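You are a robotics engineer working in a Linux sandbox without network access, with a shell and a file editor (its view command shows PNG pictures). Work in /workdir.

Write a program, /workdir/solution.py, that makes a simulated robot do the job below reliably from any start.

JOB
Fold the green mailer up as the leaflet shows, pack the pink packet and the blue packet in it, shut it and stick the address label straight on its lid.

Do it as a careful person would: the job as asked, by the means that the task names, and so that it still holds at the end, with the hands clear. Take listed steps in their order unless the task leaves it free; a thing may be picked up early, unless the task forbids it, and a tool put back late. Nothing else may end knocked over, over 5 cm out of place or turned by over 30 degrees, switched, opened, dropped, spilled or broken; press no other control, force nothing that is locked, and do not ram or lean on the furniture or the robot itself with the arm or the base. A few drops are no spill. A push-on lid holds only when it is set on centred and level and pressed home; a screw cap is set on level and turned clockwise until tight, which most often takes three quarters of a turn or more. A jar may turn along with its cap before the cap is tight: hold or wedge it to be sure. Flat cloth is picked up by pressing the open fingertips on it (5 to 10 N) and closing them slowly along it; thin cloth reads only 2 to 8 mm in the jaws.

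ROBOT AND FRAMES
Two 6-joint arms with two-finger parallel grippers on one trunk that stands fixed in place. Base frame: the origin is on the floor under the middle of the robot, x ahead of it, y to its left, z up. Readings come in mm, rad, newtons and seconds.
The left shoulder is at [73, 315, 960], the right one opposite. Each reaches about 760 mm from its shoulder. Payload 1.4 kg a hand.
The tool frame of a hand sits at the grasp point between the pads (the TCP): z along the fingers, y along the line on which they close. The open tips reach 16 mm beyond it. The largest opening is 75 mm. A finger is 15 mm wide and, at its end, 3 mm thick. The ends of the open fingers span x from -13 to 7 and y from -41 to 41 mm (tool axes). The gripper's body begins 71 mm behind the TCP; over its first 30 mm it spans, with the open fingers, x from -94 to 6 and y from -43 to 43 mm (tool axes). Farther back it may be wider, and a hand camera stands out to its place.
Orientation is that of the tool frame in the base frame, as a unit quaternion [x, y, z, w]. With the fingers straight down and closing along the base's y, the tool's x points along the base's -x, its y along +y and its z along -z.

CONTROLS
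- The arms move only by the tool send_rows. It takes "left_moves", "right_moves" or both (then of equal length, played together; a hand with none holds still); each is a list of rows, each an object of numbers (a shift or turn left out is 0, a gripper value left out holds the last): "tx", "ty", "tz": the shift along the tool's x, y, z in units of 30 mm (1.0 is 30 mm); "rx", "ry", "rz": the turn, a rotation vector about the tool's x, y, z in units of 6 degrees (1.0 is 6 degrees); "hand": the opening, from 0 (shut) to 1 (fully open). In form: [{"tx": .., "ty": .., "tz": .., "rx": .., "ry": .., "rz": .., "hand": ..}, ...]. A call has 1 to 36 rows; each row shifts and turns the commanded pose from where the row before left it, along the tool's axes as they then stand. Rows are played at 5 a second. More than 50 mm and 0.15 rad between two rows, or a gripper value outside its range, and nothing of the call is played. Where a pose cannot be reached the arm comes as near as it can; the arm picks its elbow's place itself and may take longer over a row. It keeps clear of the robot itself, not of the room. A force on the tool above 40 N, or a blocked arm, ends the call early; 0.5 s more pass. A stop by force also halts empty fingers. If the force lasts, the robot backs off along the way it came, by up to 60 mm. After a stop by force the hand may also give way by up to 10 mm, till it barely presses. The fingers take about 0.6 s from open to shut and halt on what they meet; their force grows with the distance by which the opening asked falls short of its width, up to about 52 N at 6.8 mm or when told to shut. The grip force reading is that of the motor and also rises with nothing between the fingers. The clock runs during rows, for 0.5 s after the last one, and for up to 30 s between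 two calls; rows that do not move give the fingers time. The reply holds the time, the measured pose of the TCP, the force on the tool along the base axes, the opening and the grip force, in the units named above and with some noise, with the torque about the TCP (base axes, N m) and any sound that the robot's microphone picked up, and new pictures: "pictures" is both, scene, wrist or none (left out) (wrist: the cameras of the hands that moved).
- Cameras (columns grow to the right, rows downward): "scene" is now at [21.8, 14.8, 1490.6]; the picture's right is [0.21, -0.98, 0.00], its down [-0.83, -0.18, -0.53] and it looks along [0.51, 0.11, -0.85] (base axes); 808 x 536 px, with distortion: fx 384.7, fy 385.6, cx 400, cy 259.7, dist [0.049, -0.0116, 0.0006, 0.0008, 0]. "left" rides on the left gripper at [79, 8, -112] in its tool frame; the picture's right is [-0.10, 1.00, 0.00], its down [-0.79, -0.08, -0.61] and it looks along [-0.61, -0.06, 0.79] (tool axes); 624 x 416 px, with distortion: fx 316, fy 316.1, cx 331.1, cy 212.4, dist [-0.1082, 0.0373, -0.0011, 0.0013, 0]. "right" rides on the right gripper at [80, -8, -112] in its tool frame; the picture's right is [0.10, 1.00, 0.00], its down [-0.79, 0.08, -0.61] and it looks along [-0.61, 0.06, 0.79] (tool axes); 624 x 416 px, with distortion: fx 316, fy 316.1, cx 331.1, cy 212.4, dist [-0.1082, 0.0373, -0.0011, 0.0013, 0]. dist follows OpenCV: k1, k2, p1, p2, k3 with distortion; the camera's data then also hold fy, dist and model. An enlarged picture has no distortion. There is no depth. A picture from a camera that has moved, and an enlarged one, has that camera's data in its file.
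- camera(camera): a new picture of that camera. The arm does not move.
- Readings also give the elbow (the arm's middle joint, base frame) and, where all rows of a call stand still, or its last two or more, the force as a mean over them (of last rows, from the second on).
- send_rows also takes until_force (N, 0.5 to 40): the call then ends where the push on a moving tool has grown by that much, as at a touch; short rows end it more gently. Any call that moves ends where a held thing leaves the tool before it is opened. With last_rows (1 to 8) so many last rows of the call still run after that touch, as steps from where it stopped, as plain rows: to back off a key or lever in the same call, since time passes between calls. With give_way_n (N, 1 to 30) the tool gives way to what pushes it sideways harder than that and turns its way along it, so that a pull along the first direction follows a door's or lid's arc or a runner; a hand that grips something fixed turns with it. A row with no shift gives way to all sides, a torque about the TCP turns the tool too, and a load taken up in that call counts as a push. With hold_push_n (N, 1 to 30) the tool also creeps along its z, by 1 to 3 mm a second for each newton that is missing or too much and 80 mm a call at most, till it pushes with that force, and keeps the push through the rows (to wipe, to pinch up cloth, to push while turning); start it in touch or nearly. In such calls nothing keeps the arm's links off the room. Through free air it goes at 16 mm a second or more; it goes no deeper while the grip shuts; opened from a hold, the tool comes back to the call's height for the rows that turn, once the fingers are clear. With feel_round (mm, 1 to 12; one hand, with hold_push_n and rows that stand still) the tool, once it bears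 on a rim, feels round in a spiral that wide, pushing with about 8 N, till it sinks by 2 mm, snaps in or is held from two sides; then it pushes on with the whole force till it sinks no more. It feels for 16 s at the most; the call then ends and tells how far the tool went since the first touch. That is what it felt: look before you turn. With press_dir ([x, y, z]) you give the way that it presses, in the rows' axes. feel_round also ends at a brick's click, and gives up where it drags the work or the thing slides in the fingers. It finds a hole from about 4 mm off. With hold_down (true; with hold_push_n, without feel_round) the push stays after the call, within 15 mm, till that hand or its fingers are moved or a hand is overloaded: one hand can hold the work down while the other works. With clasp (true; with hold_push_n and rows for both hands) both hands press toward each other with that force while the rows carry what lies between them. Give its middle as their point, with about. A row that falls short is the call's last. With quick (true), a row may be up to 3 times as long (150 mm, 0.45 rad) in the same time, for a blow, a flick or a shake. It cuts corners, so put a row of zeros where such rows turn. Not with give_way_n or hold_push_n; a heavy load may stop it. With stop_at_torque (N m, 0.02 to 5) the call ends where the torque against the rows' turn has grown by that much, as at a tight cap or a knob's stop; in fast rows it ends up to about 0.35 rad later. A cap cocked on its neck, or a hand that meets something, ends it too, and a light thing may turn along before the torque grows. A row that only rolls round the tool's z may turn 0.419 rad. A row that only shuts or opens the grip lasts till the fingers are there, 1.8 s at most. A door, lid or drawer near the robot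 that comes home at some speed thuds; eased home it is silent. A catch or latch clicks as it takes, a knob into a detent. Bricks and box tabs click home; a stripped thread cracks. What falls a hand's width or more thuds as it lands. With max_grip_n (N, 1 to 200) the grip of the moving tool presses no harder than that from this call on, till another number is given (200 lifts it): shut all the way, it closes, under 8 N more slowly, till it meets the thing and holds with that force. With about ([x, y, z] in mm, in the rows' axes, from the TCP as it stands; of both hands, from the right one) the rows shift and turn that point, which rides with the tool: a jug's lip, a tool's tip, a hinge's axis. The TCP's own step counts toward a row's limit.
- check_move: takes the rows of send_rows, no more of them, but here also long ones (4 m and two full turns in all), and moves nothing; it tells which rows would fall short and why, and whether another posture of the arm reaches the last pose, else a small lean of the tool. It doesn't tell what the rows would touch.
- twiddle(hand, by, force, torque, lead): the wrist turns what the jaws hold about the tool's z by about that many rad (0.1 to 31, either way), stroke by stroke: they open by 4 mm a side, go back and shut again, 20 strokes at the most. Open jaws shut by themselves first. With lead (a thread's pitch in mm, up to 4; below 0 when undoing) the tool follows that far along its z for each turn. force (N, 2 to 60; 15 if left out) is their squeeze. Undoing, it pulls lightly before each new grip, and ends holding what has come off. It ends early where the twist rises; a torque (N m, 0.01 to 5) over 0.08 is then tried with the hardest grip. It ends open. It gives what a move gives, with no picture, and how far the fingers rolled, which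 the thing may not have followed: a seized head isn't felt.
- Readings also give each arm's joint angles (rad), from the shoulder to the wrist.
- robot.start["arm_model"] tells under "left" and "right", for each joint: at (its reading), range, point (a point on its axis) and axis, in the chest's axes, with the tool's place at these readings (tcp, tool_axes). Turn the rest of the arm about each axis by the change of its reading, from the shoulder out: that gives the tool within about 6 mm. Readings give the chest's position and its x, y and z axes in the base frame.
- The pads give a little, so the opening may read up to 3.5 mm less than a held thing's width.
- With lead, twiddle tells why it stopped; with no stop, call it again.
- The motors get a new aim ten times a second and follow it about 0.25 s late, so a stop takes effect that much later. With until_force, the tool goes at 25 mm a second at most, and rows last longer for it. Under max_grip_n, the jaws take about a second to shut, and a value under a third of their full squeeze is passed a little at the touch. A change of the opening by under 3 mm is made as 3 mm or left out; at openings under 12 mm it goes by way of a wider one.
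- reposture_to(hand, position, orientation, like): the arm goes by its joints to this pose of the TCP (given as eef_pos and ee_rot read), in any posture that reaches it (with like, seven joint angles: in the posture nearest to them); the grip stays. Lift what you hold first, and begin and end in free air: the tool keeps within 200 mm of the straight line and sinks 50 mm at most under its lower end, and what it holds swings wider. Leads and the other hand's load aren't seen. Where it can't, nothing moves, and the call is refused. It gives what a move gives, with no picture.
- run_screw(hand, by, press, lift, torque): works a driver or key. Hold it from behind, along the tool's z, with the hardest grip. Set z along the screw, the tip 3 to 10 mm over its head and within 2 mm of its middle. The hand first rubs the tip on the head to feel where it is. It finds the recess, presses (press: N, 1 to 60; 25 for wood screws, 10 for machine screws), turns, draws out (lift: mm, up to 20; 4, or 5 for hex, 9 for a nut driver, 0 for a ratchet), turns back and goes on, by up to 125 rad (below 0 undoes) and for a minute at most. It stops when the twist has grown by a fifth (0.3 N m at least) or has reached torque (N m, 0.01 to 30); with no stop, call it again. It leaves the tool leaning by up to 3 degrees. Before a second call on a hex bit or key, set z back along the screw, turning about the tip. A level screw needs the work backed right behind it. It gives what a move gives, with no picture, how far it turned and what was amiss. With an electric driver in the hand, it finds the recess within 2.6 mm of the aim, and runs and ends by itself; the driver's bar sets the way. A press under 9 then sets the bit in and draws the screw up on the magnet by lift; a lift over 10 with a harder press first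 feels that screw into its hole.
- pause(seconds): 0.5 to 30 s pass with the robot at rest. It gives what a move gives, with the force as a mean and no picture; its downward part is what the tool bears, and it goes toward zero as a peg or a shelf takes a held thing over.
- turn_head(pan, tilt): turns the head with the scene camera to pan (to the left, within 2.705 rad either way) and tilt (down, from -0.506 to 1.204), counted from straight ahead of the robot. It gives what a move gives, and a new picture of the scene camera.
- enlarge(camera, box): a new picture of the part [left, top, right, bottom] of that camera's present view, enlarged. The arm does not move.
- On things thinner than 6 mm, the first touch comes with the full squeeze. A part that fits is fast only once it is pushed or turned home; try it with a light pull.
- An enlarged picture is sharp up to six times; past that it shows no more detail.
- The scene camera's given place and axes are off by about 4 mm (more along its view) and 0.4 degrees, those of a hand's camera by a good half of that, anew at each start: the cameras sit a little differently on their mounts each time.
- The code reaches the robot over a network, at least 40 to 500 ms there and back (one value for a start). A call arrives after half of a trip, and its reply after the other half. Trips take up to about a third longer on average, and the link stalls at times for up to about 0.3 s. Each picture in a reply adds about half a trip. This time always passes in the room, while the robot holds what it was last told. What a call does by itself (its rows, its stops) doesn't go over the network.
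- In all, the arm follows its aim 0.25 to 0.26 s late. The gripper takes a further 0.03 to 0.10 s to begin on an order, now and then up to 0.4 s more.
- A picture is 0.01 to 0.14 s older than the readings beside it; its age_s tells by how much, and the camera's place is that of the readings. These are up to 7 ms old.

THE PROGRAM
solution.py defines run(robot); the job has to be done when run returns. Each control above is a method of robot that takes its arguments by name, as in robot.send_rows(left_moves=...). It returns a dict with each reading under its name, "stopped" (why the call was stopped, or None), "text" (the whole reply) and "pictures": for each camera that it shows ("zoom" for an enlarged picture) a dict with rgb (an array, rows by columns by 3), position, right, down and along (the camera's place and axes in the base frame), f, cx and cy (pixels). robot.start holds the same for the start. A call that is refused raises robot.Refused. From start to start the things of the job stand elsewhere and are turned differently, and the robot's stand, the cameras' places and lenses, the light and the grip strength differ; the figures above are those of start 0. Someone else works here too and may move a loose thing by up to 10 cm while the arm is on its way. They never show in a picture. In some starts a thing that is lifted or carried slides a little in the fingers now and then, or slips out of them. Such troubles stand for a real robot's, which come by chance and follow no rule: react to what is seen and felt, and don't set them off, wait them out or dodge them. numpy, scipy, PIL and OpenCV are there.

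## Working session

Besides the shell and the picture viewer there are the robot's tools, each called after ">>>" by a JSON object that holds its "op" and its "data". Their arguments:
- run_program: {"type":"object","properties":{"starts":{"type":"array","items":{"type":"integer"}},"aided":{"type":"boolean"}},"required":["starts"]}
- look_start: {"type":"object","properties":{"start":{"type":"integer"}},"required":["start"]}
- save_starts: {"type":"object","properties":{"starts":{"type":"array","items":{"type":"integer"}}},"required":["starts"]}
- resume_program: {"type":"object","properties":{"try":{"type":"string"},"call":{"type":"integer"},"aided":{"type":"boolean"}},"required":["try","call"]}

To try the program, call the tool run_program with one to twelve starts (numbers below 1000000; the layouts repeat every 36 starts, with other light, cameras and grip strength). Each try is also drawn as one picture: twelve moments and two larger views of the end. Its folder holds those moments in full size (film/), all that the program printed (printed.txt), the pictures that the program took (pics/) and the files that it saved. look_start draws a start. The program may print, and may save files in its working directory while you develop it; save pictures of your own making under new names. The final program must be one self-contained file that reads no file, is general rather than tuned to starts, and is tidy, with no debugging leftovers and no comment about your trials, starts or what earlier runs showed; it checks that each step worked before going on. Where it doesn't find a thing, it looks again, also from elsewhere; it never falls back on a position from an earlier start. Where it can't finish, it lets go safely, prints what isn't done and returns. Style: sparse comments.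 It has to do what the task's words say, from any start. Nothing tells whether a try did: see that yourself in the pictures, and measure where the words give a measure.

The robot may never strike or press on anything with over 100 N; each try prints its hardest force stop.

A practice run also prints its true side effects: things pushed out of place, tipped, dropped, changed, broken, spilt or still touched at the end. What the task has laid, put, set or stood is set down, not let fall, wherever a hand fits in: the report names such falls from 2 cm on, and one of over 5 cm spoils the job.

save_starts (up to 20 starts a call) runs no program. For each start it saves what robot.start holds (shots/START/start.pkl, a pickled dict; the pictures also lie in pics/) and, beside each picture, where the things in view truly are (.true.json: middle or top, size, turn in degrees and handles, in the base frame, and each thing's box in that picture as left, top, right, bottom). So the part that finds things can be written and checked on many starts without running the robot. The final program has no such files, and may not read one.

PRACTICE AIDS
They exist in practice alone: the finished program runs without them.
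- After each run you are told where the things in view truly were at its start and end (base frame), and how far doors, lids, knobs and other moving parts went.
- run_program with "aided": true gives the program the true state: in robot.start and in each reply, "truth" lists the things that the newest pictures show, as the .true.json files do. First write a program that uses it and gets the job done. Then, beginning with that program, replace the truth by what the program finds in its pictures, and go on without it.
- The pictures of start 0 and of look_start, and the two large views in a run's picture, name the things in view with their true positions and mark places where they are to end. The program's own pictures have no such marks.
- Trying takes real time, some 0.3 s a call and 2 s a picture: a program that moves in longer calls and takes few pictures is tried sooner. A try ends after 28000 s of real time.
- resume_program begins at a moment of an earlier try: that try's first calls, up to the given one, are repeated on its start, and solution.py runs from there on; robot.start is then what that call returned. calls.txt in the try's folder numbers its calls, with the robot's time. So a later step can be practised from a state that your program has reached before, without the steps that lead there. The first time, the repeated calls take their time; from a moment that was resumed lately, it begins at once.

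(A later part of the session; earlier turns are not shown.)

```bash
cd /workdir && cat src/core.py
```

```text
import math

import cv2
import numpy as np
from scipy.optimize import least_squares
from scipy.spatial.transform import Rotation

TABLE = 740.0
DOWN = np.diag([-1.0, 1.0, -1.0])
Q_LOW = np.array([-2.58, -1.535, 0.035, -1.535, 0.035, -2.059])
Q_HIGH = np.array([3.01, 2.059, 3.054, 1.535, 3.106, 2.059])
LAG = np.radians([0.17, 0.5, 0.36, 0.23, 0.34, 0.3])
STIFFNESS = np.array([80.0, 80.0, 80.0, 10.0, 10.0, 10.0])
FLEX = np.radians([0.04, 0.04, 0.04, 0.33, 0.35, 0.1])
TIP = np.array([1.0, 0.0, 14.5])


class Failed(Exception):
    pass


def unit(v):
    v = np.asarray(v, float)
    return v / np.linalg.norm(v, axis=-1, keepdims=True)


def rot_x(a):
    c, s = math.cos(a), math.sin(a)
    return np.array([[1, 0, 0], [0, c, -s], [0, s, c]])


def rot_y(a):
    c, s = math.cos(a), math.sin(a)
    return np.array([[c, 0, s], [0, 1, 0], [-s, 0, c]])


def rot_z(a):
    c, s = math.cos(a), math.sin(a)
    return np.array([[c, -s, 0], [s, c, 0], [0, 0, 1]])


def rot_exp(v):
    return cv2.Rodrigues(np.asarray(v, float))[0]


def rot_log(R):
    return Rotation.from_matrix(R).as_rotvec()


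def frame(R=None, p=(0, 0, 0)):
    T = np.eye(4)
    if R is not None:
        T[:3, :3] = R
    T[:3, 3] = p
    return T


def inverse(T):
    return frame(T[:3, :3].T, -T[:3, :3].T @ T[:3, 3])


def apply(T, p):
    return np.asarray(p, float) @ T[:3, :3].T + T[:3, 3]


def nudge(x, about=(0, 0, 0)):
    R = rot_exp(x[3:6])
    return frame(R, x[:3] + np.asarray(about) - R @ about)


def shifted(T, d):
    return frame(T[:3, :3], T[:3, 3] + d)


def blend(A, B, s):
    R = A[:3, :3] @ rot_exp(s * rot_log(A[:3, :3].T @ B[:3, :3]))
    return frame(R, A[:3, 3] + s * (B[:3, 3] - A[:3, 3]))


def gap(A, B):
    c = (np.trace(A[:3, :3].T @ B[:3, :3]) - 1) / 2
    return np.linalg.norm(B[:3, 3] - A[:3, 3]), math.acos(min(1.0, max(-1.0, c)))


def wrap(a):
    return (a + math.pi) % (2 * math.pi) - math.pi


def attitude(yaw=0.0, pitch=0.0, roll=0.0):
    """Fingers down at zero; pitch swings them along the heading, roll to its left (degrees)."""
    return rot_z(math.radians(yaw)) @ rot_y(-math.radians(pitch)) @ rot_x(math.radians(roll)) @ DOWN


class Arm:
    """Kinematics of one arm, with the errors between its readings and its true pose."""

    def __init__(self, name):
        self.name = name
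        self.side = 1 if name == "left" else -1
        self.shoulder = np.array([60.0, 300.0 * self.side, 960.0])
        self.offset = np.zeros(6)
        self.base = np.eye(4)
        self.mount = np.eye(4)
        self.trim = np.zeros(6)
        self.way = np.zeros(6)
        self.lead = np.zeros(6)
        self.grip = 1.0
        self.q = self.aim = self.sent = None

    def links(self, q):
        s = self.side
        yaw = rot_z(-s * q[0])
        shoulder = self.shoulder + yaw @ [20, 0, 0]
        elbow = shoulder + yaw @ rot_y(q[1]) @ [0, 0, 264]
        wrist = elbow + yaw @ rot_y(q[1] + q[2]) @ [-60, 0, 245]
        R = yaw @ rot_y(q[1] + q[2] + q[3] - math.pi)
        knuckle = wrist - 74 * R[:, 2]
        R = R @ rot_x(s * (q[4] - math.pi / 2)) @ rot_z(s * q[5]) @ DOWN
        return frame(R, knuckle + R @ [44, 0, 166.3]), np.array([shoulder, elbow, wrist, knuckle])

    def joints_for(self, T):
        s = self.side
        d = apply(T, [-44, 0, -166.3]) - self.shoulder
        heading = math.atan2(d[1], d[0])
        M = rot_z(-heading) @ T[:3, :3] @ DOWN
        tilt = math.atan2(M[0, 2], M[2, 2])
        r = math.hypot(d[0], d[1]) - 20 + 74 * math.sin(tilt)
        z = d[2] + 74 * math.cos(tilt)
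        reach, fore = math.hypot(r, z), math.hypot(245, 60)
        bend = math.acos(max(-1.0, min(1.0, (reach ** 2 - 264 ** 2 - fore ** 2) / (2 * 264 * fore))))
        q2 = math.atan2(r, z) - math.atan2(fore * math.sin(bend), 264 + fore * math.cos(bend))
        q3 = bend + math.atan2(60, 245)
        return np.array([-s * heading, q2, q3, tilt + math.pi - q2 - q3,
                         math.pi / 2 - s * math.asin(M[1, 2]), s * math.atan2(M[1, 0], M[1, 1])])

    def sag(self, q):
        T, (shoulder, elbow, wrist, knuckle) = self.links(q)
        out = np.array([math.cos(q[0]), -self.side * math.sin(q[0]), 0])
        mass = apply(T, [-35, 0, -105])
        lever = mass - knuckle
        weight = np.array([-lever[1], lever[0], 0]) * 0.00687
        turn = unit(np.cross([-out[1], out[0], 0], wrist - knuckle)) * self.side
        g = np.array([0, (5.5 * elbow + 16.5 * wrist + 3.4 * knuckle + 6.9 * mass - 32.3 * shoulder) @ out / 1000 + 1.4,
                      0, (5.6 * knuckle + 6.87 * mass - 12.47 * wrist) @ out / 1000,
                      weight @ turn, -self.side * weight @ T[:3, 2]])
        return np.radians(g * [0, 0.04, 0, 0.33, 0.35, 0.1] + np.tanh(g / 0.03) * [0, 0, 0, 0.09, 0.05, 0.15])

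    def true_pose(self, q, way=0.0):
        return self.base @ self.links(q + self.offset + self.sag(q) - [0.0023 * way, 0, 0, 0, 0, 0])[0]

    def solve(self, T):
        q = self.joints_for(inverse(self.base) @ T) - self.offset
        return q - self.sag(q)

    def levers(self, q, at=TIP):
        """Joint torques (N m) per newton at a tool point."""
        T, (shoulder, elbow, wrist, knuckle) = self.links(q)
        s, p = self.side, apply(T, at)
        across = np.array([s * math.sin(q[0]), math.cos(q[0]), 0])
        axes = [[0, 0, -s], across, across, across, s * unit(np.cross(across, wrist - knuckle)), -s * T[:3, 2]]
        return np.cross(axes, p - np.array([self.shoulder, shoulder, elbow, wrist, knuckle, knuckle])) / 1000

    def lean(self, q, force, at=TIP):
        """How far the command must lead the joints for the tool point to exert this force."""
        return self.levers(q, at) @ force * (1 / STIFFNESS + FLEX)

    def exerted(self, at=TIP):
        """The force that a tool point exerts, judged by how far the joints trail their command."""
        trail = (self.joints_for(self.sent) - self.q) / LAG
        return np.linalg.lstsq(self.levers(self.q, at) / (STIFFNESS * LAG)[:, None], trail, rcond=None)[0]

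    def shortfall(self, at=TIP):
        """The further force at a tool point that would bring it to its goal."""
        J = self.levers(self.q, at)
        miss = (apply(self.goal, at) - apply(self.true_pose(self.q), at)) / 1000
        return np.linalg.solve(J.T @ (J / STIFFNESS[:, None]), miss)

    def slack(self, q):
        """Distance (rad) to the nearest joint limit or to the stretched elbow."""
        return min((q - Q_LOW).min(), (Q_HIGH - q).min(), q[2] - 0.4)

    @property
    def pose(self):
        return self.true_pose(self.q, self.way[0])

    @property
    def goal(self):
        return self.true_pose(self.aim)


class Body:
    """The robot, commanded in true poses."""

    def __init__(self, robot):
        self.robot = robot
        self.left, self.right = self.arms = Arm("left"), Arm("right")
        self.take(robot.start)
        for arm in self.arms:
            self.resync(arm)

    def take(self, reply):
        self.reply = reply
        for arm in self.arms:
            n = arm.name
            if n + "_eef_pos" not in reply:
                continue
            arm.read = frame(Rotation.from_quat(reply[n + "_ee_rot"]).as_matrix(), reply[n + "_eef_pos"])
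            arm.q = np.array(reply[n + "_joint angles"])[[0, 1, 3, 4, 5, 6]]
            arm.force = np.array(reply.get(n + "_mean force", reply[n + "_wrist_force"]))
            arm.opening = reply[n + "_opening"]
        return reply

    def resync(self, arm):
        arm.sent, arm.aim, arm.trim, arm.lead = arm.read.copy(), arm.q.copy(), np.zeros(6), np.zeros(6)

    def rows(self, arm, steps):
        out = []
        for q, grip, lead in steps:
            arm.way = np.clip(arm.way + (q - arm.aim) / 0.004, -1, 1)
            arm.trim = arm.trim * np.exp(-np.abs(q - arm.aim) / 0.05)
            arm.aim, arm.lead = q, lead
            T = arm.links(q + arm.trim + LAG * arm.way + lead)[0]
            step = inverse(arm.sent) @ T
            arm.sent = T
            values = np.r_[step[:3, 3] / 30, np.degrees(rot_log(step[:3, :3])) / 6]
            row = dict(zip(("tx", "ty", "tz", "rx", "ry", "rz"), values.tolist()))
            if grip is not None:
                row["hand"] = arm.grip = float(grip)
            out.append(row)
        return out

    def parted(self, paths, grips, leads):
        """Each arm's (joints, grip, lead) row by row, with long steps cut up."""
        n = len(next(iter(paths.values())))
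        steps = {a: [(a.aim, None, a.lead)] for a in paths}
        for i in range(n):
            ends = {a: (qs[i], leads[a][i] if a in leads else a.lead) for a, qs in paths.items()}
            starts = {a: steps[a][-1] for a in paths}
            sizes = [gap(a.links(starts[a][0] + starts[a][2])[0], a.links(q + lead)[0]) for a, (q, lead) in ends.items()]
            parts = max(1, *(math.ceil(max(d / 36, turn / 0.11)) for d, turn in sizes))
            for arm, (q, lead) in ends.items():
                q0, _, lead0 = starts[arm]
                grip = grips[arm][i] if np.ndim(grips.get(arm)) else grips.get(arm)
                steps[arm] += [(q0 + (q - q0) * k / parts, grip, lead0 + (lead - lead0) * k / parts)
                               for k in range(1, parts + 1)]
        return {a: rows[1:] for a, rows in steps.items()}

    def play(self, paths, grips=None, leads=None, **options):
        """Play joint paths of equal length, one per arm."""
        steps = self.parted(paths, grips or {}, leads or {})
        for i in range(0, len(next(iter(steps.values()))), 36):
            moves = {a.name + "_moves": self.rows(a, rows[i:i + 36]) for a, rows in steps.items()}
            reply = self.take(self.robot.send_rows(**moves, **options))
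            if reply["stopped"] or "out of reach" in reply["text"]:
                for arm in paths:
                    self.resync(arm)
                return False
        return True

    def push(self, arm, poses, force, at=TIP, step=30.0, rows=4, grip=None):
        """Follow the poses while the force exerted at the tool point goes over to this one."""
        qs = self.line(arm, poses, step, 0.1) if poses else [arm.aim]
        qs += qs[-1:] * (rows - len(qs))
        share = [min(1.0, (i + 1) / rows) for i in range(len(qs))]
        leads = [(1 - s) * arm.lead + s * arm.lean(q, np.asarray(force, float), at) for q, s in zip(qs, share)]
        return self.play({arm: qs}, {arm: grip}, {arm: leads})

    def steer(self, arm, poses, forces, at=TIP, grip=None):
        """Follow the poses, one a row, exerting these forces at the tool point."""
        qs = [arm.solve(T) for T in poses]
        if min(arm.slack(q) for q in qs) < -0.02:
            raise Failed(f"the {arm.name} arm does not reach")
        return self.play({arm: qs}, {arm: grip}, {arm: [arm.lean(q, f, at) for q, f in zip(qs, forces)]})

    def line(self, arm, poses, step, turn):
        """Joint path through the poses in straight pieces."""
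        out, last = [], arm.goal
        for T in poses:
            d, a = gap(last, T)
            n = max(1, math.ceil(max(d / step, a / turn)))
            out += [arm.solve(blend(last, T, (i + 1) / n)) for i in range(n)]
            last = T
        if min(arm.slack(q) for q in out) < -0.02:
            raise Failed(f"the {arm.name} arm does not reach")
        return out

    def move(self, arm, poses, step=30.0, turn=0.12, grip=None, **options):
        poses = [poses] if isinstance(poses, np.ndarray) else poses
        return self.play({arm: self.line(arm, poses, step, turn)}, {arm: grip}, **options)

    def sweep(self, arm, q, start=None):
        """Joint path that is straight in joint space."""
        start = arm.aim if start is None else start
        n = max(1, math.ceil(np.abs(q - start).max() / 0.1))
        while True:
            qs = [start + (q - start) * i / n for i in range(n + 1)]
            poses = [arm.links(k)[0] for k in qs]
            if all(d < 38 and a < 0.115 for d, a in map(gap, poses, poses[1:])):
                return qs[1:]
            n += 1 + n // 6

    def swing(self, targets, grips=None):
        paths = {a: self.sweep(a, q) for a, q in targets.items()}
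        n = max(map(len, paths.values()))
        return self.play({a: p + p[-1:] * (n - len(p)) for a, p in paths.items()}, grips)

    def hold(self, arm, rows=1, grip=None, **options):
        return self.play({arm: [arm.aim] * rows}, {arm: grip}, **options)

    def settle(self, *arms, tolerance=1.0, tries=4):
        """Work the joints against their friction until the free hands stand where they were sent."""
        for _ in range(tries):
            late = [a for a in arms if gap(a.true_pose(a.q), a.goal)[0] > tolerance]
            if not late:
                break
            for arm in late:
                miss = arm.aim - arm.q
                off, way = np.abs(miss) > 0.0012, np.sign(miss)
                further = off & (arm.way * way > 0.9)
                arm.trim = np.clip(np.where(further, arm.trim + 0.8 * miss, arm.trim * np.where(off, 0.5, 1)), -0.02, 0.02)
                arm.way = np.where(off, way, arm.way)
            self.play({a: [a.aim] for a in late})


def aimed(point, z, x, at=TIP):
    """Pose with the fingers along z, the camera side toward x and the tool point `at` on point."""
    z = unit(z)
    x = unit(np.asarray(x, float) - np.dot(x, z) * z)
    R = np.column_stack([x, np.cross(z, x), z])
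    return frame(R, np.asarray(point, float) - R @ at)
```

```bash
cd /workdir && cat src/blank.py src/dev.py src/cal25.py src/ex.py src/e10.py build.py
```

```text
def mirrored(points):
    return [(-u, v) for u, v in points][::-1]


def symmetric(points):
    return points + mirrored(points)


def blank_panels():
    """Panels by name: parent, a point on the crease, the direction away from it, and the outline."""
    ear = [(85.4, 62.7), (136, 62.7), (139.5, 65.6), (139.5, 104.3), (115.3, 118), (85.4, 120.5)]
    panels = {
        "base": (None, (0, 0), (0, 0), symmetric([(88.5, -59), (88.5, 59)])),
        "front": ("base", (0, -59), (0, -1),
                  symmetric([(5.2, -113.1), (9.1, -117), (10.5, -122.2), (85.4, -122.2), (85.4, -59)])),
        "back": ("base", (0, 59), (0, 1), symmetric([(85.4, 59), (85.4, 122)])),
        "lid": ("back", (0, 122), (0, 1), symmetric([(77.3, 122), (77.3, 236.4)])),
        "tuck": ("lid", (0, 236.4), (0, 1),
                 symmetric([(72, 236.4), (72, 271.5), (70.2, 279.8), (65.8, 286.9), (59, 291.8), (50.5, 293.4)])),
    }
    right = {
        "front ear": ("front", 85.4, [(u, -v) for u, v in ear][::-1]),
        "back ear": ("back", 85.4, ear),
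        "wing": ("lid", 77.3, [(77.3, 124), (93.7, 130.8), (104, 138.4), (117, 152.8), (130.7, 173.5),
                               (130.7, 211.6), (77.3, 229.6)]),
        "outer": ("base", 88.5, [(88.5, -60.1), (151.3, -60.1), (151.3, 60.1), (88.5, 60.1)]),
        "top": ("outer", 151.3, [(151.3, -56.1), (158, -56.1), (158, 56.1), (151.3, 56.1)]),
        "inner": ("top", 158, [(158, -56), (219.1, -53), (219.1, 53), (158, 56)]),
    }
    for s in (1, -1):
        for name, (parent, u, outline) in right.items():
            parent = (parent, s) if parent in right else parent
            panels[name, s] = (parent, (s * u, 0), (s, 0), outline if s > 0 else mirrored(outline))
    return panels


PANELS = blank_panels()
CARD = 3.0


def folded(angles):
    """Each panel's move from its place in the flat blank, for crease angles in degrees."""
    poses = {}
    for name, (parent, point, away, _) in PANELS.items():
        turn = math.radians(angles.get(name, 0.0)) * np.array([away[1], -away[0], 0])
        own = nudge(np.r_[0, 0, 0, turn], np.r_[point, CARD / 2])
        poses[name] = poses[parent] @ own if parent else own
    return poses
import pickle, base64, sys
np.set_printoptions(precision=1, suppress=True, linewidth=170)
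LOG = None
def log(*a):
    global LOG
    LOG = LOG or open('log.txt', 'w')
    print(*a, file=LOG, flush=True)
def show(b, tag, *arms):
    for a in arms:
        log(tag, a.name, 't', b.reply.get('t'), 'tip', apply(a.pose, [0, 0, 16]), 'err', a.pose[:3, 3] - a.goal[:3, 3], 'F', a.force, 'X', a.exerted(), 'open', a.opening, b.reply['stopped'] or '', [l for l in b.reply['text'].split('\n') if 'sound' in l or 'heard' in l or 'click' in l] or '')
SHORT = lambda n: ''.join(w[0] for w in n.split()[2:-1]) + n.split()[-1][:3]
def angles(r):
    o = []
    for t in r.get('truth', []):
        if 'now' in t and abs(t['now'])>.5: o.append(SHORT(t['name'])+'=%.1f'%t['now'])
        if t['name'] == 'green mailer': o.insert(0, f"{t['centre']} {t['yaw']} tilt {t['tilt']}")
    return ' '.join(o)
NSNAP = [0]
def snap(b, tag, cam='scene', box=None):
    r = b.robot.enlarge(camera=cam, box=box) if box else b.robot.camera(camera=cam)
    c = r['pictures']['zoom' if box else cam]
    cv2.imwrite(f's{NSNAP[0]:03d}_{tag}.png', c['rgb'][:, :, ::-1]); NSNAP[0] += 1
    log('  ', tag, angles(r))
    return r
_take = Body.take
def take(self, reply):
    odd = [l for l in reply['text'].split('\n') if not l.startswith(('t:', 'left_', 'right_', 'chest', 'head pan', 'taken')) and not ('joints allow' in l and '[0.0, 0.0]' not in l and '[0.0, -0.0]' not in l) and 'times;' not in l]
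    if odd: log('!!', reply.get('t'), ' | '.join(odd)[:400])
    _take(self, reply)
    for a in self.arms:
        if a.sent is not None and a.name+'_ft_torque' in reply: REC.append((a.name, reply['t'], a.joints_for(a.sent), a.q, a.force, np.array(reply[a.name+'_ft_torque'])))
    return reply
REC=[]
Body.take = take
sin=lambda d:math.sin(math.radians(d)); cos=lambda d:math.cos(math.radians(d))
def true_blank(b):
    r=b.robot.camera(camera='scene')
    for t in r['truth']:
        if t['name']=='green mailer':
            log('blank',t['centre'],t['yaw'])
            return frame(rot_z(math.radians(t['yaw'])),[t['centre'][0],t['centre'][1],740])
import io, zlib
class Counted:
    def __init__(self, robot, n=0): self._r, self._n = robot, n; self.start, self.Refused = robot.start, robot.Refused
    def __getattr__(self, name):
        f = getattr(self._r, name)
        def call(**k):
            self._n += 1
            return f(**k)
        return call
class _P(pickle.Pickler):
    def persistent_id(self, o):
        if isinstance(o, Counted): return 'robot'
        if isinstance(o, type) and globals().get(o.__name__) is o and o.__module__ == Body.__module__: return o.__name__
def checkpoint(b, name):
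    f = io.BytesIO(); keep = b.reply; b.reply = {k: v for k, v in keep.items() if k != 'pictures'}; _P(f).dump(b); b.reply = keep
    pickle.dump((b.robot._n, zlib.compress(f.getvalue())), open(f'ck_{name}.pkl', 'wb')); log('== ck', name, 'call', b.robot._n, 't', b.reply.get('t'))
def restore(robot):
    n, blob = pickle.loads(base64.b64decode(RESUME[1])); robot = Counted(robot, n)
    class U(pickle.Unpickler):
        def persistent_load(self, k): return robot if k == 'robot' else globals()[k]
    return U(io.BytesIO(zlib.decompress(blob))).load()
def staged(robot, make, stages):
    names = [s.__name__ for s in stages]
    if RESUME: b = restore(robot); i = names.index(RESUME[2] or RESUME[0])
    else: b = make(Counted(robot)); i = 0
    for k, s in enumerate(stages[i:]):
        if k: checkpoint(b, s.__name__)
        s(b)
    checkpoint(b, 'end'); pickle.dump(REC, open('rec.pkl', 'wb'))
DRY=False
CAL={'left': [-0.0030519117538515255, 0.014566806192380774, -0.014395081122608953, -0.022264363153214076, -0.02933013940898483, -0.04249159485486987, -9.096757509497378, 2.0735108330327656, -1.7815188397179256, 0.0002206331142043561, -0.02010833000585454, 0.0030519217756951535, 0.2843578676149401, 0.4639066899944779, -3.305407114654704, 0.0010975998970572402, -0.0018436439030415663, -0.00014001750438530589], 'right': [0.006648172660228581, 0.009301360592267363, 0.006024101854230538, 0.06667583466278017, 0.03619329803889994, 0.059854713366353694, 15.35101330516578, -2.5566063359937505, -4.1487242719653, -0.0004237798329101193, -0.023703883759124956, 0.006648072223902304, 0.7186472847456206, -0.18232342214369843, -2.5764494758312604, -0.0019208113423070914, -0.0060560884004466475, 0.00044552063915297624]}
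def preset(b):
    for a in b.arms:
        p=np.array(CAL[a.name]); a.offset=p[:6]; a.base=nudge(p[6:12],a.shoulder); a.mount=nudge(p[12:18],[79,0,-112])
def make(robot):
    b=Body(robot); preset(b); b.angles={}; return b
def both(b,TL,TR,n): b.play({a:[a.solve(blend(a.goal,T,(i+1)/n)) for i in range(n)] for a,T in zip(b.arms,(TL,TR))})
def along(heading,pitch):
    """fingers' direction and camera side for a hand pitched toward heading (mailer frame, 0=+u)"""
    return [cos(heading)*sin(pitch),sin(heading)*sin(pitch),-cos(pitch)],[-cos(heading),-sin(heading),0]
def drag(b):
    L,R=b.arms
    HL=aimed([-70,30,3],[sin(35),0,-cos(35)],[0,-1,0]); HR=aimed([70,30,3],[-sin(35),0,-cos(35)],[0,-1,0])
    b.B=B=frame(rot_z(-math.pi/2),[390,-8.6,740])
    b.swing({L:L.solve(shifted(B@HL,[0,0,60])),R:R.solve(shifted(B@HR,[0,0,60]))},{L:0,R:0})
    both(b,shifted(B@HL,[0,0,-12]),shifted(B@HR,[0,0,-12]),8)
    B2=shifted(B,[50,0,0])
    both(b,shifted(B2@HL,[0,0,-12]),shifted(B2@HR,[0,0,-12]),8)
    both(b,shifted(B2@HL,[0,0,80]),shifted(B2@HR,[0,0,80]),8)
    b.B=shifted(B,[25,0,0]); b.B=true_blank(b)
def pin(b,a,H,force,grip=0):
    b.swing({a:a.solve(shifted(H,[0,0,45]))},{a:grip}); b.move(a,shifted(H,[0,0,4])); b.settle(a)
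    b.push(a,[H],[0,0,-force]); show(b,'pin',a)
def unpin(b,a,up=60):
    b.push(a,[],[0,0,0],rows=3); b.move(a,shifted(a.goal,[0,0,up]))
def watcher(b,a,eye,target,up=(0,0,1)):
    """put the hand camera at eye looking at target (mailer frame)"""
    C=np.array([79,8*a.side,-112.]); look=unit([-.61,-.06*a.side,.79]); down=unit([-.79,-.08*a.side,-.61]); down=unit(down-look*(down@look))
    d=unit(np.subtract(target,eye)); dn=-unit(np.array(up,float)-d*(d@up))
    Rm=np.column_stack([d,dn,np.cross(d,dn)])@np.column_stack([look,down,np.cross(look,down)]).T
    return b.B@frame(Rm,np.array(eye)-Rm@C)
def wrench(a):
    """force and torque exerted about the tip from joint trail"""
    tau=(a.joints_for(a.sent)-a.q-LAG*a.way)*STIFFNESS
    return tau
UP=np.array([0,0,1.])
def turn(axis,deg): return rot_exp(math.radians(deg)*unit(axis))
def edge_lift(b,a,crease,out,length,cam,pitch=0,top=32,H=24,N=14):
    B=b.B; out=np.array(out,float); crease=np.array(crease,float); axis=np.cross(out,UP)
    R0=aimed([0,0,0],-UP,cam)[:3,:3]@rot_y(-math.radians(pitch)); s=np.sign(R0[:,1]@out)
    o=min(72,length+10); x=1+min(4,pitch/4)
    IN=np.array([x,-s*(o/2+1),14.5]); OUT=np.array([x,s*o/2,14.5])
    def pose(t,p,at): Rm=turn(axis,t)@R0; return B@frame(Rm,p-Rm@at)
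    O=lambda d,w:pose(-8,crease+out*(length+d)+UP*w,OUT)
    E=lambda t,w=3:pose(t,crease+out*(length-4-o)+UP*w,IN)
    b.swing({a:a.solve(O(8,40))},{a:o/75}); b.move(a,O(8,5)); b.settle(a)
    b.move(a,O(7,1)); b.settle(a,tries=2); b.move(a,O(-3,1),step=2); b.settle(a,tries=2); show(b,'nudged',a)
    b.move(a,E(-2.5),turn=.02); b.push(a,[E(-2.5)],[0,0,-H],IN+[0,s*6,0]); show(b,'down',a)
    b.hold(a,3,0,max_grip_n=N); show(b,'shut',a)
    b.push(a,[E(t) for t in np.arange(1,top+.1,3)],[0,0,-H],IN); show(b,'up',a); snap(b,'up',a.name)
    b.hold(a,2,min(1,(o+4)/75)); b.push(a,[E(top-8,6)],[0,0,0],rows=3); b.play({a:[a.solve(E(10,45))]},{a:1},max_grip_n=200); snap(b,'free',a.name)
def wing(b):
    L,R=b.arms
    b.swing({R:R.solve(b.B@aimed([120,-80,120],[-.4,.4,-.7],[1,1,0]))})
    edge_lift(b,L,[-77.3,190,0],[-1,0,0],53.4,[0,-1,0],pitch=22); b.B=true_blank(b)
def back(b):
    L,R=b.arms; B=b.B; b.angles={('wing',-1):13}
    pin(b,R,B@aimed([-5,-42,3],[-sin(52)*.75,sin(52)*.66,-cos(52)],[.66,.75,0]),18)
    el=30; o=50; yaw=10
    z=np.array([cos(el)*cos(yaw),cos(el)*sin(yaw),-sin(el)])
    R0=aimed([0,0,0],z,[0,-1,0])[:3,:3]; s=-np.sign(R0[2,1]); P=np.array([1,s*o/2,14.5])
    def Fk(th,u,rho=72,below=1.5,roll=None):
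        Rm=turn(z,min(th,112) if roll is None else roll)@R0
        p=np.array([u,59,1.5])+turn([1,0,0],th)@[0,rho,-below]
        return B@frame(Rm,p-Rm@P)
    def G(u,v,w,roll): Rm=turn(z,roll)@R0; return B@frame(Rm,np.array([u,v,w])-Rm@P)
    b.swing({L:L.solve(G(-150,185,60,0))},{L:o/75}); b.move(L,G(-142,185,5,0)); b.settle(L); show(b,'before',L)
    b.move(L,[G(-122,185,5,0),G(-108,175,10,5)],step=3); b.angles={'back':6,('wing',-1):22}; show(b,'in',L); snap(b,'in','left')
    b.move(L,[G(-92,155,22,12),Fk(25,-72)],step=5,turn=.04); b.angles={'back':28,('wing',-1):22}; show(b,'in2',L); snap(b,'in2','left')
    a0=25; F=np.array([0,0.5,1.]); M=lambda a:.44*a+5; W=lambda a:B[:3,:3]@rot_x(math.radians(a))
    for a1 in(45,70,95,120,140,140):
        an=np.linspace(a0,a1,6)[1:]
        b.steer(L,[Fk(a,-68) for a in an],[W(a)@(F*M(a)/M(a0)) for a in an],P)
        F=F*M(a1)/M(a0)+.6*W(a1).T@L.shortfall(P); F=np.clip(F,[-2,-5,0],[2,2,9]); a0=a1; log('F',F)
        b.angles={'back':a1,('wing',-1):13}; show(b,'arc%d'%a1,L); snap(b,'arc%d'%a1)
    b.robot.pause(seconds=30); snap(b,'dwell')
    b.push(L,[Fk(a,-68) for a in(130,120,110,100,90,80,75)],[0,0,0],P,rows=7); b.angles['back']=82
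    T=Fk(75,-68); b.move(L,shifted(T,-70*T[:3,2])); show(b,'out',L); snap(b,'out'); unpin(b,R); snap(b,'free'); b.B=true_blank(b)
def run(robot): staged(robot,make,[wing,back])
"""build.py part... [@RUN:checkpoint[:stage]]"""
import sys,glob,base64,pickle
parts=[a for a in sys.argv[1:] if a[0]!='@']; res=[a for a in sys.argv[1:] if a[0]=='@']
s='\n\n'.join(open(f'src/{n}.py').read() for n in parts)
if 'dev' in parts:
    r=None
    if res:
        run,ck,*st=res[0][1:].split(':'); d=glob.glob(f'runs/{int(run):03d}_*')[0]; raw=open(f'{d}/ck_{ck}.pkl','rb').read()
        r=(ck,base64.b64encode(raw).decode(),st[0] if st else None); print('resume',d,'call',pickle.loads(raw)[0])
    s+=f'\nRESUME={r!r}\n'
open('solution.py','w').write(s)
```

```bash
cd /workdir && cat dry.py src/e8.py src/e9.py mont.py last.sh summ.py; ls shots shots/25 shots/25/pics start0/pics tmp runs/036_start25 runs/028_start25 runs/006_start25; nproc; free -g
```

```text
"""dry.py [out.png]: runs solution.py's stages on a kinematic stand-in; reports reach / clearances, draws marked poses."""
import sys,pickle,numpy as np,cv2,os
from scipy.spatial import ConvexHull,cKDTree
G={'__name__':'sol'}; exec(open('/workdir/solution.py').read(),G); globals().update({k:v for k,v in G.items() if k not in('__name__',)})
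def box(x0,x1,y0,y1,z0,z1): return np.array([[x,y,z] for x in(x0,x1) for y in(y0,y1) for z in(z0,z1)],float)
def cyl(p,q,r):
    p,q=np.array(p,float),np.array(q,float); d=unit(q-p); a=unit(np.cross(d,[.3,.5,.8])); c=np.cross(d,a)
    return np.array([e+r*(np.cos(t)*a+np.sin(t)*c) for e in(p,q) for t in np.arange(12)*np.pi/6])
def pieces(a,q,grip):
    T=a.true_pose(q); o=grip*37.5; P={}
    for s in(1,-1): P['finger%+d'%s]=np.array([[x,s*(o+y),14.5] for x in(-5,6.5) for y in(0,2.5)]+[[x,s*(o+y),z] for x in(-89,24) for y in(0,30) for z in(-50,)]+[[x,s*(o+y),-68] for x in(-89,10) for y in(0,30)])
    P['body']=box(-94,10,-43,43,-101,-68); P['motor']=cyl([-44,0,-100],[-44,0,-200],35)
    P['camera']=box(62,102,-22+8*a.side,22+8*a.side,-135,-100); P['bracket']=box(-10,70,-8,8,-140,-125)
    P={k:apply(T,v) for k,v in P.items()}
    j=apply(a.base,a.links(q+a.offset)[1]); P['wrist']=cyl(j[2],j[3],42); P['fore']=cyl(j[1],j[2],42)
    return P
def cloud(V,n=150):
    h=ConvexHull(V); tri=V[h.simplices]; ar=np.linalg.norm(np.cross(tri[:,1]-tri[:,0],tri[:,2]-tri[:,0]),axis=1)
    r=np.random.default_rng(0); k=r.choice(len(tri),n,p=ar/ar.sum()); w=r.dirichlet([.5,.5,.5],n)
    return np.r_[V,np.einsum('ij,ijk->ik',w,tri[k])],h.equations
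def sep(A,Bq): return (A@Bq[:,:3].T+Bq[:,3]).max(1).min()
def panel_clouds(B,ang):
    out={}
    for n,T in folded(ang).items():
        o=np.array(PANELS[n][3],float); lo,hi=o.min(0),o.max(0)
        g=np.array([(u,v) for u in np.arange(lo[0],hi[0],5) for v in np.arange(lo[1],hi[1],5) if cv2.pointPolygonTest(o.astype(np.float32),(u,v),False)>=0])
        e=np.concatenate([np.linspace(p,q,int(np.linalg.norm(q-p)/3)+2) for p,q in zip(o,np.roll(o,1,0))])
        p=np.r_[g.reshape(-1,2),e]; out[n]=apply(B@T,np.c_[p,np.full(len(p),1.5)])
    return out
SHOTS=[]; WORST={}
def draw(b,tag):
    B=getattr(b,'B',None); ang=getattr(b,'angles',{}); polys=[]
    for n,T in folded(ang).items():
        o=np.array(PANELS[n][3],float); polys.append((apply(B@T,np.c_[o,np.full(len(o),1.5)]),(70,170,70)))
    for a,col in zip(b.arms,((200,140,90),(90,140,220))):
        for k,V in pieces(a,a.aim,a.grip).items():
            if k=='fore': continue
            h=ConvexHull(V)
            for s,e in zip(h.simplices,h.equations): polys.append((V[s],tuple(float(c*(.65+.35*e[:3]@[-.4,.3,.85])) for c in col)))
    ims=[]
    for right,up in(((0,-1,0),(1,0,0)),((0,-1,0),(0,0,1)),((1,0,0),(0,0,1))):
        right,up=np.array(right),np.array(up); near=np.cross(right,up); im=np.full((330,400,3),245,np.uint8); c=B[:3,3]+[30,0,110]
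        for V,col in sorted(polys,key=lambda p:(p[0]@near).mean()):
            p=np.c_[200+(V-c)@right*.8,190-(V-c)@up*.8].round().astype(np.int32); cv2.fillPoly(im,[p],col)
            if len(V)>3: cv2.polylines(im,[p],True,(0,70,0),2)
        ims.append(im)
    cv2.putText(ims[0],tag,(4,16),0,.55,(0,0,0)); SHOTS.append(np.hstack(ims))
def report(b,tag,*arms):
    B=getattr(b,'B',None); s=f'{tag}: '+' '.join(f'{k}={v[0]:.2f}({v[1]})' if k.startswith('slack') else f'{k}={v[0]:.0f}({v[1]})' for k,v in WORST.items()); WORST.clear()
    if B is not None and hasattr(b,'angles'):
        pc=panel_clouds(B,b.angles)
        for a in b.arms:
            for k,V in pieces(a,a.aim,a.grip).items():
                eq=ConvexHull(V).equations
                for n,p in pc.items():
                    d=sep(p,eq)-1.5
                    if d<4 and not(k.startswith('finger') and n=='base'): s+=f' [{a.name[0]}.{k}~{n}:{d:.0f}]'.replace("'","")
    print(s)
    if B is not None and any(tag.startswith(w) for w in sys.argv[1:]): draw(b,tag)
def worst(k,v,who):
    if k not in WORST or v<WORST[k][0]: WORST[k]=(v,who)
def play(self,paths,grips=None,leads=None,**o):
    st=self.parted(paths,grips or{},leads or{}); n=len(next(iter(st.values())))
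    for i in range(n):
        for a,qs in paths.items():
            r=self.rows(a,[st[a][i]])[0]; a.q=a.aim; a.opening=a.grip*75
            d=30*np.linalg.norm([r['tx'],r['ty'],r['tz']]); t=np.radians(6)*np.linalg.norm([r['rx'],r['ry'],r['rz']])
            if d>49 or t>.147: print('ROW TOO LONG',d,t)
            q=a.aim+a.lead; sl=np.minimum(q-Q_LOW,Q_HIGH-q); sl[2]=min(sl[2],q[2]-.4); worst('slack'+a.name[0].upper(),sl.min(),sl.argmin()+1)
        if i%2 and i<n-1: continue
        P=[pieces(a,a.aim,a.grip) for a in self.arms]
        for a,p in zip(self.arms,P):
            for k,V in p.items():
                worst('table',V[6 if k.startswith('finger') and 0 else 0:,2].min()-740 if not k.startswith('finger') else V[8//2:,2].min()-740,a.name[0]+'.'+k)
                m=V[(V[:,2]<910)&(V[:,2]>840)&(abs(V[:,1])<470)]
                if len(m): worst('plate',m[:,0].min()-160,a.name[0]+'.'+k)
        for lead in(0,1):
            P=[pieces(a,a.aim+lead*a.lead,a.grip) for a in self.arms]
            for k1,V1 in P[0].items():
                for k2,V2 in P[1].items():
                    if np.linalg.norm(V1.mean(0)-V2.mean(0))>260: continue
                    (c1,e1),(c2,e2)=cloud(V1,60),cloud(V2,60); worst('hands',min(sep(c1,e2),sep(c2,e1)),k1+'/'+k2)
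    return True
class Fake:
    start=pickle.load(open('/workdir/shots/25/start.pkl','rb')); Refused=Exception
    def __getattr__(s,n): return lambda **k:s.start
G['Body'].play=play; G['Body'].settle=lambda *a,**k:None
G['show']=report; G['snap']=lambda *a,**k:{'truth':[]}; G['log']=lambda *a:None; G['checkpoint']=lambda b,n:report(b,'== '+n); G['DRY']=True
G['true_blank']=lambda b:b.B
G['checkpoint']=lambda b,n:report(b,'== '+n)
os.chdir('/workdir/tmp')
try: G['run'](Fake())
finally:
    if SHOTS: cv2.imwrite('/workdir/tmp/a.png',np.vstack(SHOTS))
def edge(b):
  L,R=b.arms
  for N,H,steps in((14,24,[4,8,11,14,18,24]),(8,16,[20]),(4,12,[2,4,6,8,10])):
    B=b.B
    o=72; IN=[1,-o/2-1,14.5]; OUT=[1,o/2,14.5]
    O=lambda t,v,w:B@aimed([45,v,w],[0,-sin(t),-cos(t)],[1,0,0],OUT)
    b.swing({R:R.solve(O(-8,-130,25))},{R:o/75}); b.move(R,O(-8,-130,5)); b.settle(R)
    b.move(R,O(-8,-129,0)); b.settle(R); b.move(R,O(-8,-119,0),step=2);b.settle(R)
    E=lambda t,w=3:B@aimed([45,-119+o+1,w],[0,-sin(t),-cos(t)],[1,0,0],IN)
    b.move(R,E(-2.5),turn=.02); b.settle(R)
    b.push(R,[E(-2.5)],[0,0,-H],[1,-30,14.5]); show(b,'down',R)
    b.hold(R,5,0,max_grip_n=N); show(b,'shut',R); log(b.reply['right_grip_force'])
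    a0=-2
    for a1 in steps:
        b.push(R,[E(t) for t in np.linspace(a0,a1,5)[1:]],[1,0,-H],IN); show(b,'up',R); a0=a1; snap(b,'up%d'%a1,'right')
        if R.opening<60: break
    b.hold(R,3,1); b.push(R,[],[0,0,0],rows=3); b.move(R,E(10,30)); snap(b,'free','right'); b.B=true_blank(b)
def run(robot): staged(robot,make,[drag,edge])
def fold(b):
    L,R=b.arms; B=b.B
    o=26; P=np.array([1,o/2,14.5]); al=30
    Rm=aimed([0,0,0],[0,sin(al),-cos(al)],[1,0,0])[:3,:3]@rot_y(-math.radians(20))
    E=lambda v,w:B@frame(Rm,np.array([36,v,w])-Rm@P)
    b.swing({R:R.solve(E(-135,50))},{R:o/75})
    pin(b,L,B@aimed([-16,42,3],*along(0,43)),22,14/75)
    b.move(R,E(-130,4)); b.settle(R); show(b,'front',R)
    def A(a):
        s=min(15,a*.8)
        if a+al<90: return -59-63*cos(a)+s*sin(al)-1.5*sin(a),1.5+63*sin(a)-s*cos(al)-1.5*cos(a)
        return -59-(63-s)*cos(a)-1.5*sin(a),1.5+(63-s)*sin(a)-1.5*cos(a)
    b.move(R,E(-118,4),step=4); b.settle(R,tries=2); show(b,'in',R)
    W=lambda a:B[:3,:3]@rot_x(-math.radians(a))
    F=np.array([0,3,3.]); M=lambda a:.44*a+5
    a0=14
    for a1 in(25,40,60,80,100,120,135,150,160,160):
        an=np.linspace(a0,a1,6)[1:]
        b.steer(R,[E(*A(a)) for a in an],[W(a)@(F*M(a)/M(a0)) for a in an],P)
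        F=F*M(a1)/M(a0)+.7*W(a1).T@R.shortfall(P); F=np.clip(F,[-3,0,0],[3,12,20]); a0=a1; log('F',F)
        b.angles={'front':a1}; show(b,'arc%d'%a1,R); snap(b,'arc%d'%a1,'right')
    b.push(R,[E(*A(a)) for a in(140,120,100)],[0,0,0],P,step=10,rows=8); b.move(R,E(-90,100)); show(b,'off',R); snap(b,'off','right'); unpin(b,L); snap(b,'free')
def run(robot): staged(robot,make,[fold])
import sys,cv2,numpy as np,os
def mont(files,out,cols=3,w=620,gain=1.0,crop=None):
    ims=[]
    for f in files:
        im=cv2.imread(f)
        if crop: im=im[crop[1]:crop[3],crop[0]:crop[2]]
        h=int(w*im.shape[0]/im.shape[1]) if not ims else ims[0].shape[0]
        im=cv2.resize(im,(w,h),interpolation=cv2.INTER_AREA if w<im.shape[1] else cv2.INTER_CUBIC)
        if gain!=1: im=(255*(im/255.)**(1/gain)).astype(np.uint8)
        cv2.putText(im,os.path.basename(f)[:-4],(4,14),0,.5,(0,255,255),1); ims.append(im)
    while len(ims)%cols: ims.append(ims[0]*0)
    cv2.imwrite(out,np.vstack([np.hstack(ims[i:i+cols]) for i in range(0,len(ims),cols)]))
if __name__=='__main__':
    import argparse
    p=argparse.ArgumentParser(); p.add_argument('files',nargs='+'); p.add_argument('-o',default='tmp/a.png'); p.add_argument('-c',type=int,default=3); p.add_argument('-w',type=int,default=520); p.add_argument('-g',type=float,default=1.4); p.add_argument('--crop',type=int,nargs=4)
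    a=p.parse_args(); mont(a.files,a.o,a.c,a.w,a.g,a.crop)
ls -dt runs/*/ | head -${1:-1} | tail -1
import json,glob,pickle,numpy as np
for s in range(36):
    th={}
    try:
        for c in ['scene','left','right']:
            for t in json.load(open(f'shots/{s}/pics/000_{c}.true.json'))['things']: th[t['name']]=t
    except FileNotFoundError: continue
    o=f'{s:2d} '
    for n in ['green mailer','pink packet','blue packet','address label']:
        t=th.get(n)
        o+=f"| {t['centre']} {t['size']} {t['yaw']} " if t else '| none '
    print(o.replace('.0',''))
    if s<1: print(list(th))
runs/006_start25:
calls.txt
film.png
printed.txt
solution.py

runs/028_start25:
calls.txt
ck_edge.pkl
ck_end.pkl
film.png
log.txt
printed.txt
rec.pkl
s000_down.png
s001_shut.png
s002_up.png
s003_up.png
s004_up.png
s005_up.png
s006_up.png
s007_free.png
s008_free.png
solution.py

runs/036_start25:
calls.txt
ck_end.pkl
film.png
log.txt
printed.txt
rec.pkl
s000_arc25.png
s001_arc40.png
s002_arc60.png
s003_arc80.png
s004_arc100.png
s005_arc120.png
s006_arc135.png
s007_arc150.png
s008_arc160.png
s009_arc160.png
s010_off.png
s011_free.png
solution.py

shots:
0
1
10
11
12
13
14
15
16
17
18
19
2
20
21
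22
23
24
25
26
27
28
29
3
30
31
32
33
34
35
4
5
6
7
8
9

shots/25:
pics
start.pkl

shots/25/pics:
000_left.json
000_left.png
000_left.true.json
000_right.json
000_right.png
000_right.true.json
000_scene.json
000_scene.png
000_scene.true.json

start0/pics:
000_left.json
000_left.png
000_right.json
000_right.png
000_scene.json
000_scene.png

tmp:
a.png
b.png
cal.pkl
cal2.pkl
calq.txt
f008.png
f013.png
f018.png
f023.png
f028.png
f033.png
f039.png
f044.png
f050.png
f055.png
f062.png
f067.png
f072.png
f077.png
f082.png
f087.png
f093.png
f098.png
f104.png
f109.png
fr.py
fr2.py
fr3.py
m0.png
m1.png
m2.png
reach.py
rec.pkl
2
               total        used        free      shared  buff/cache   available
Mem:               3           0           3           0           0           3
Swap:              0           0           0
```

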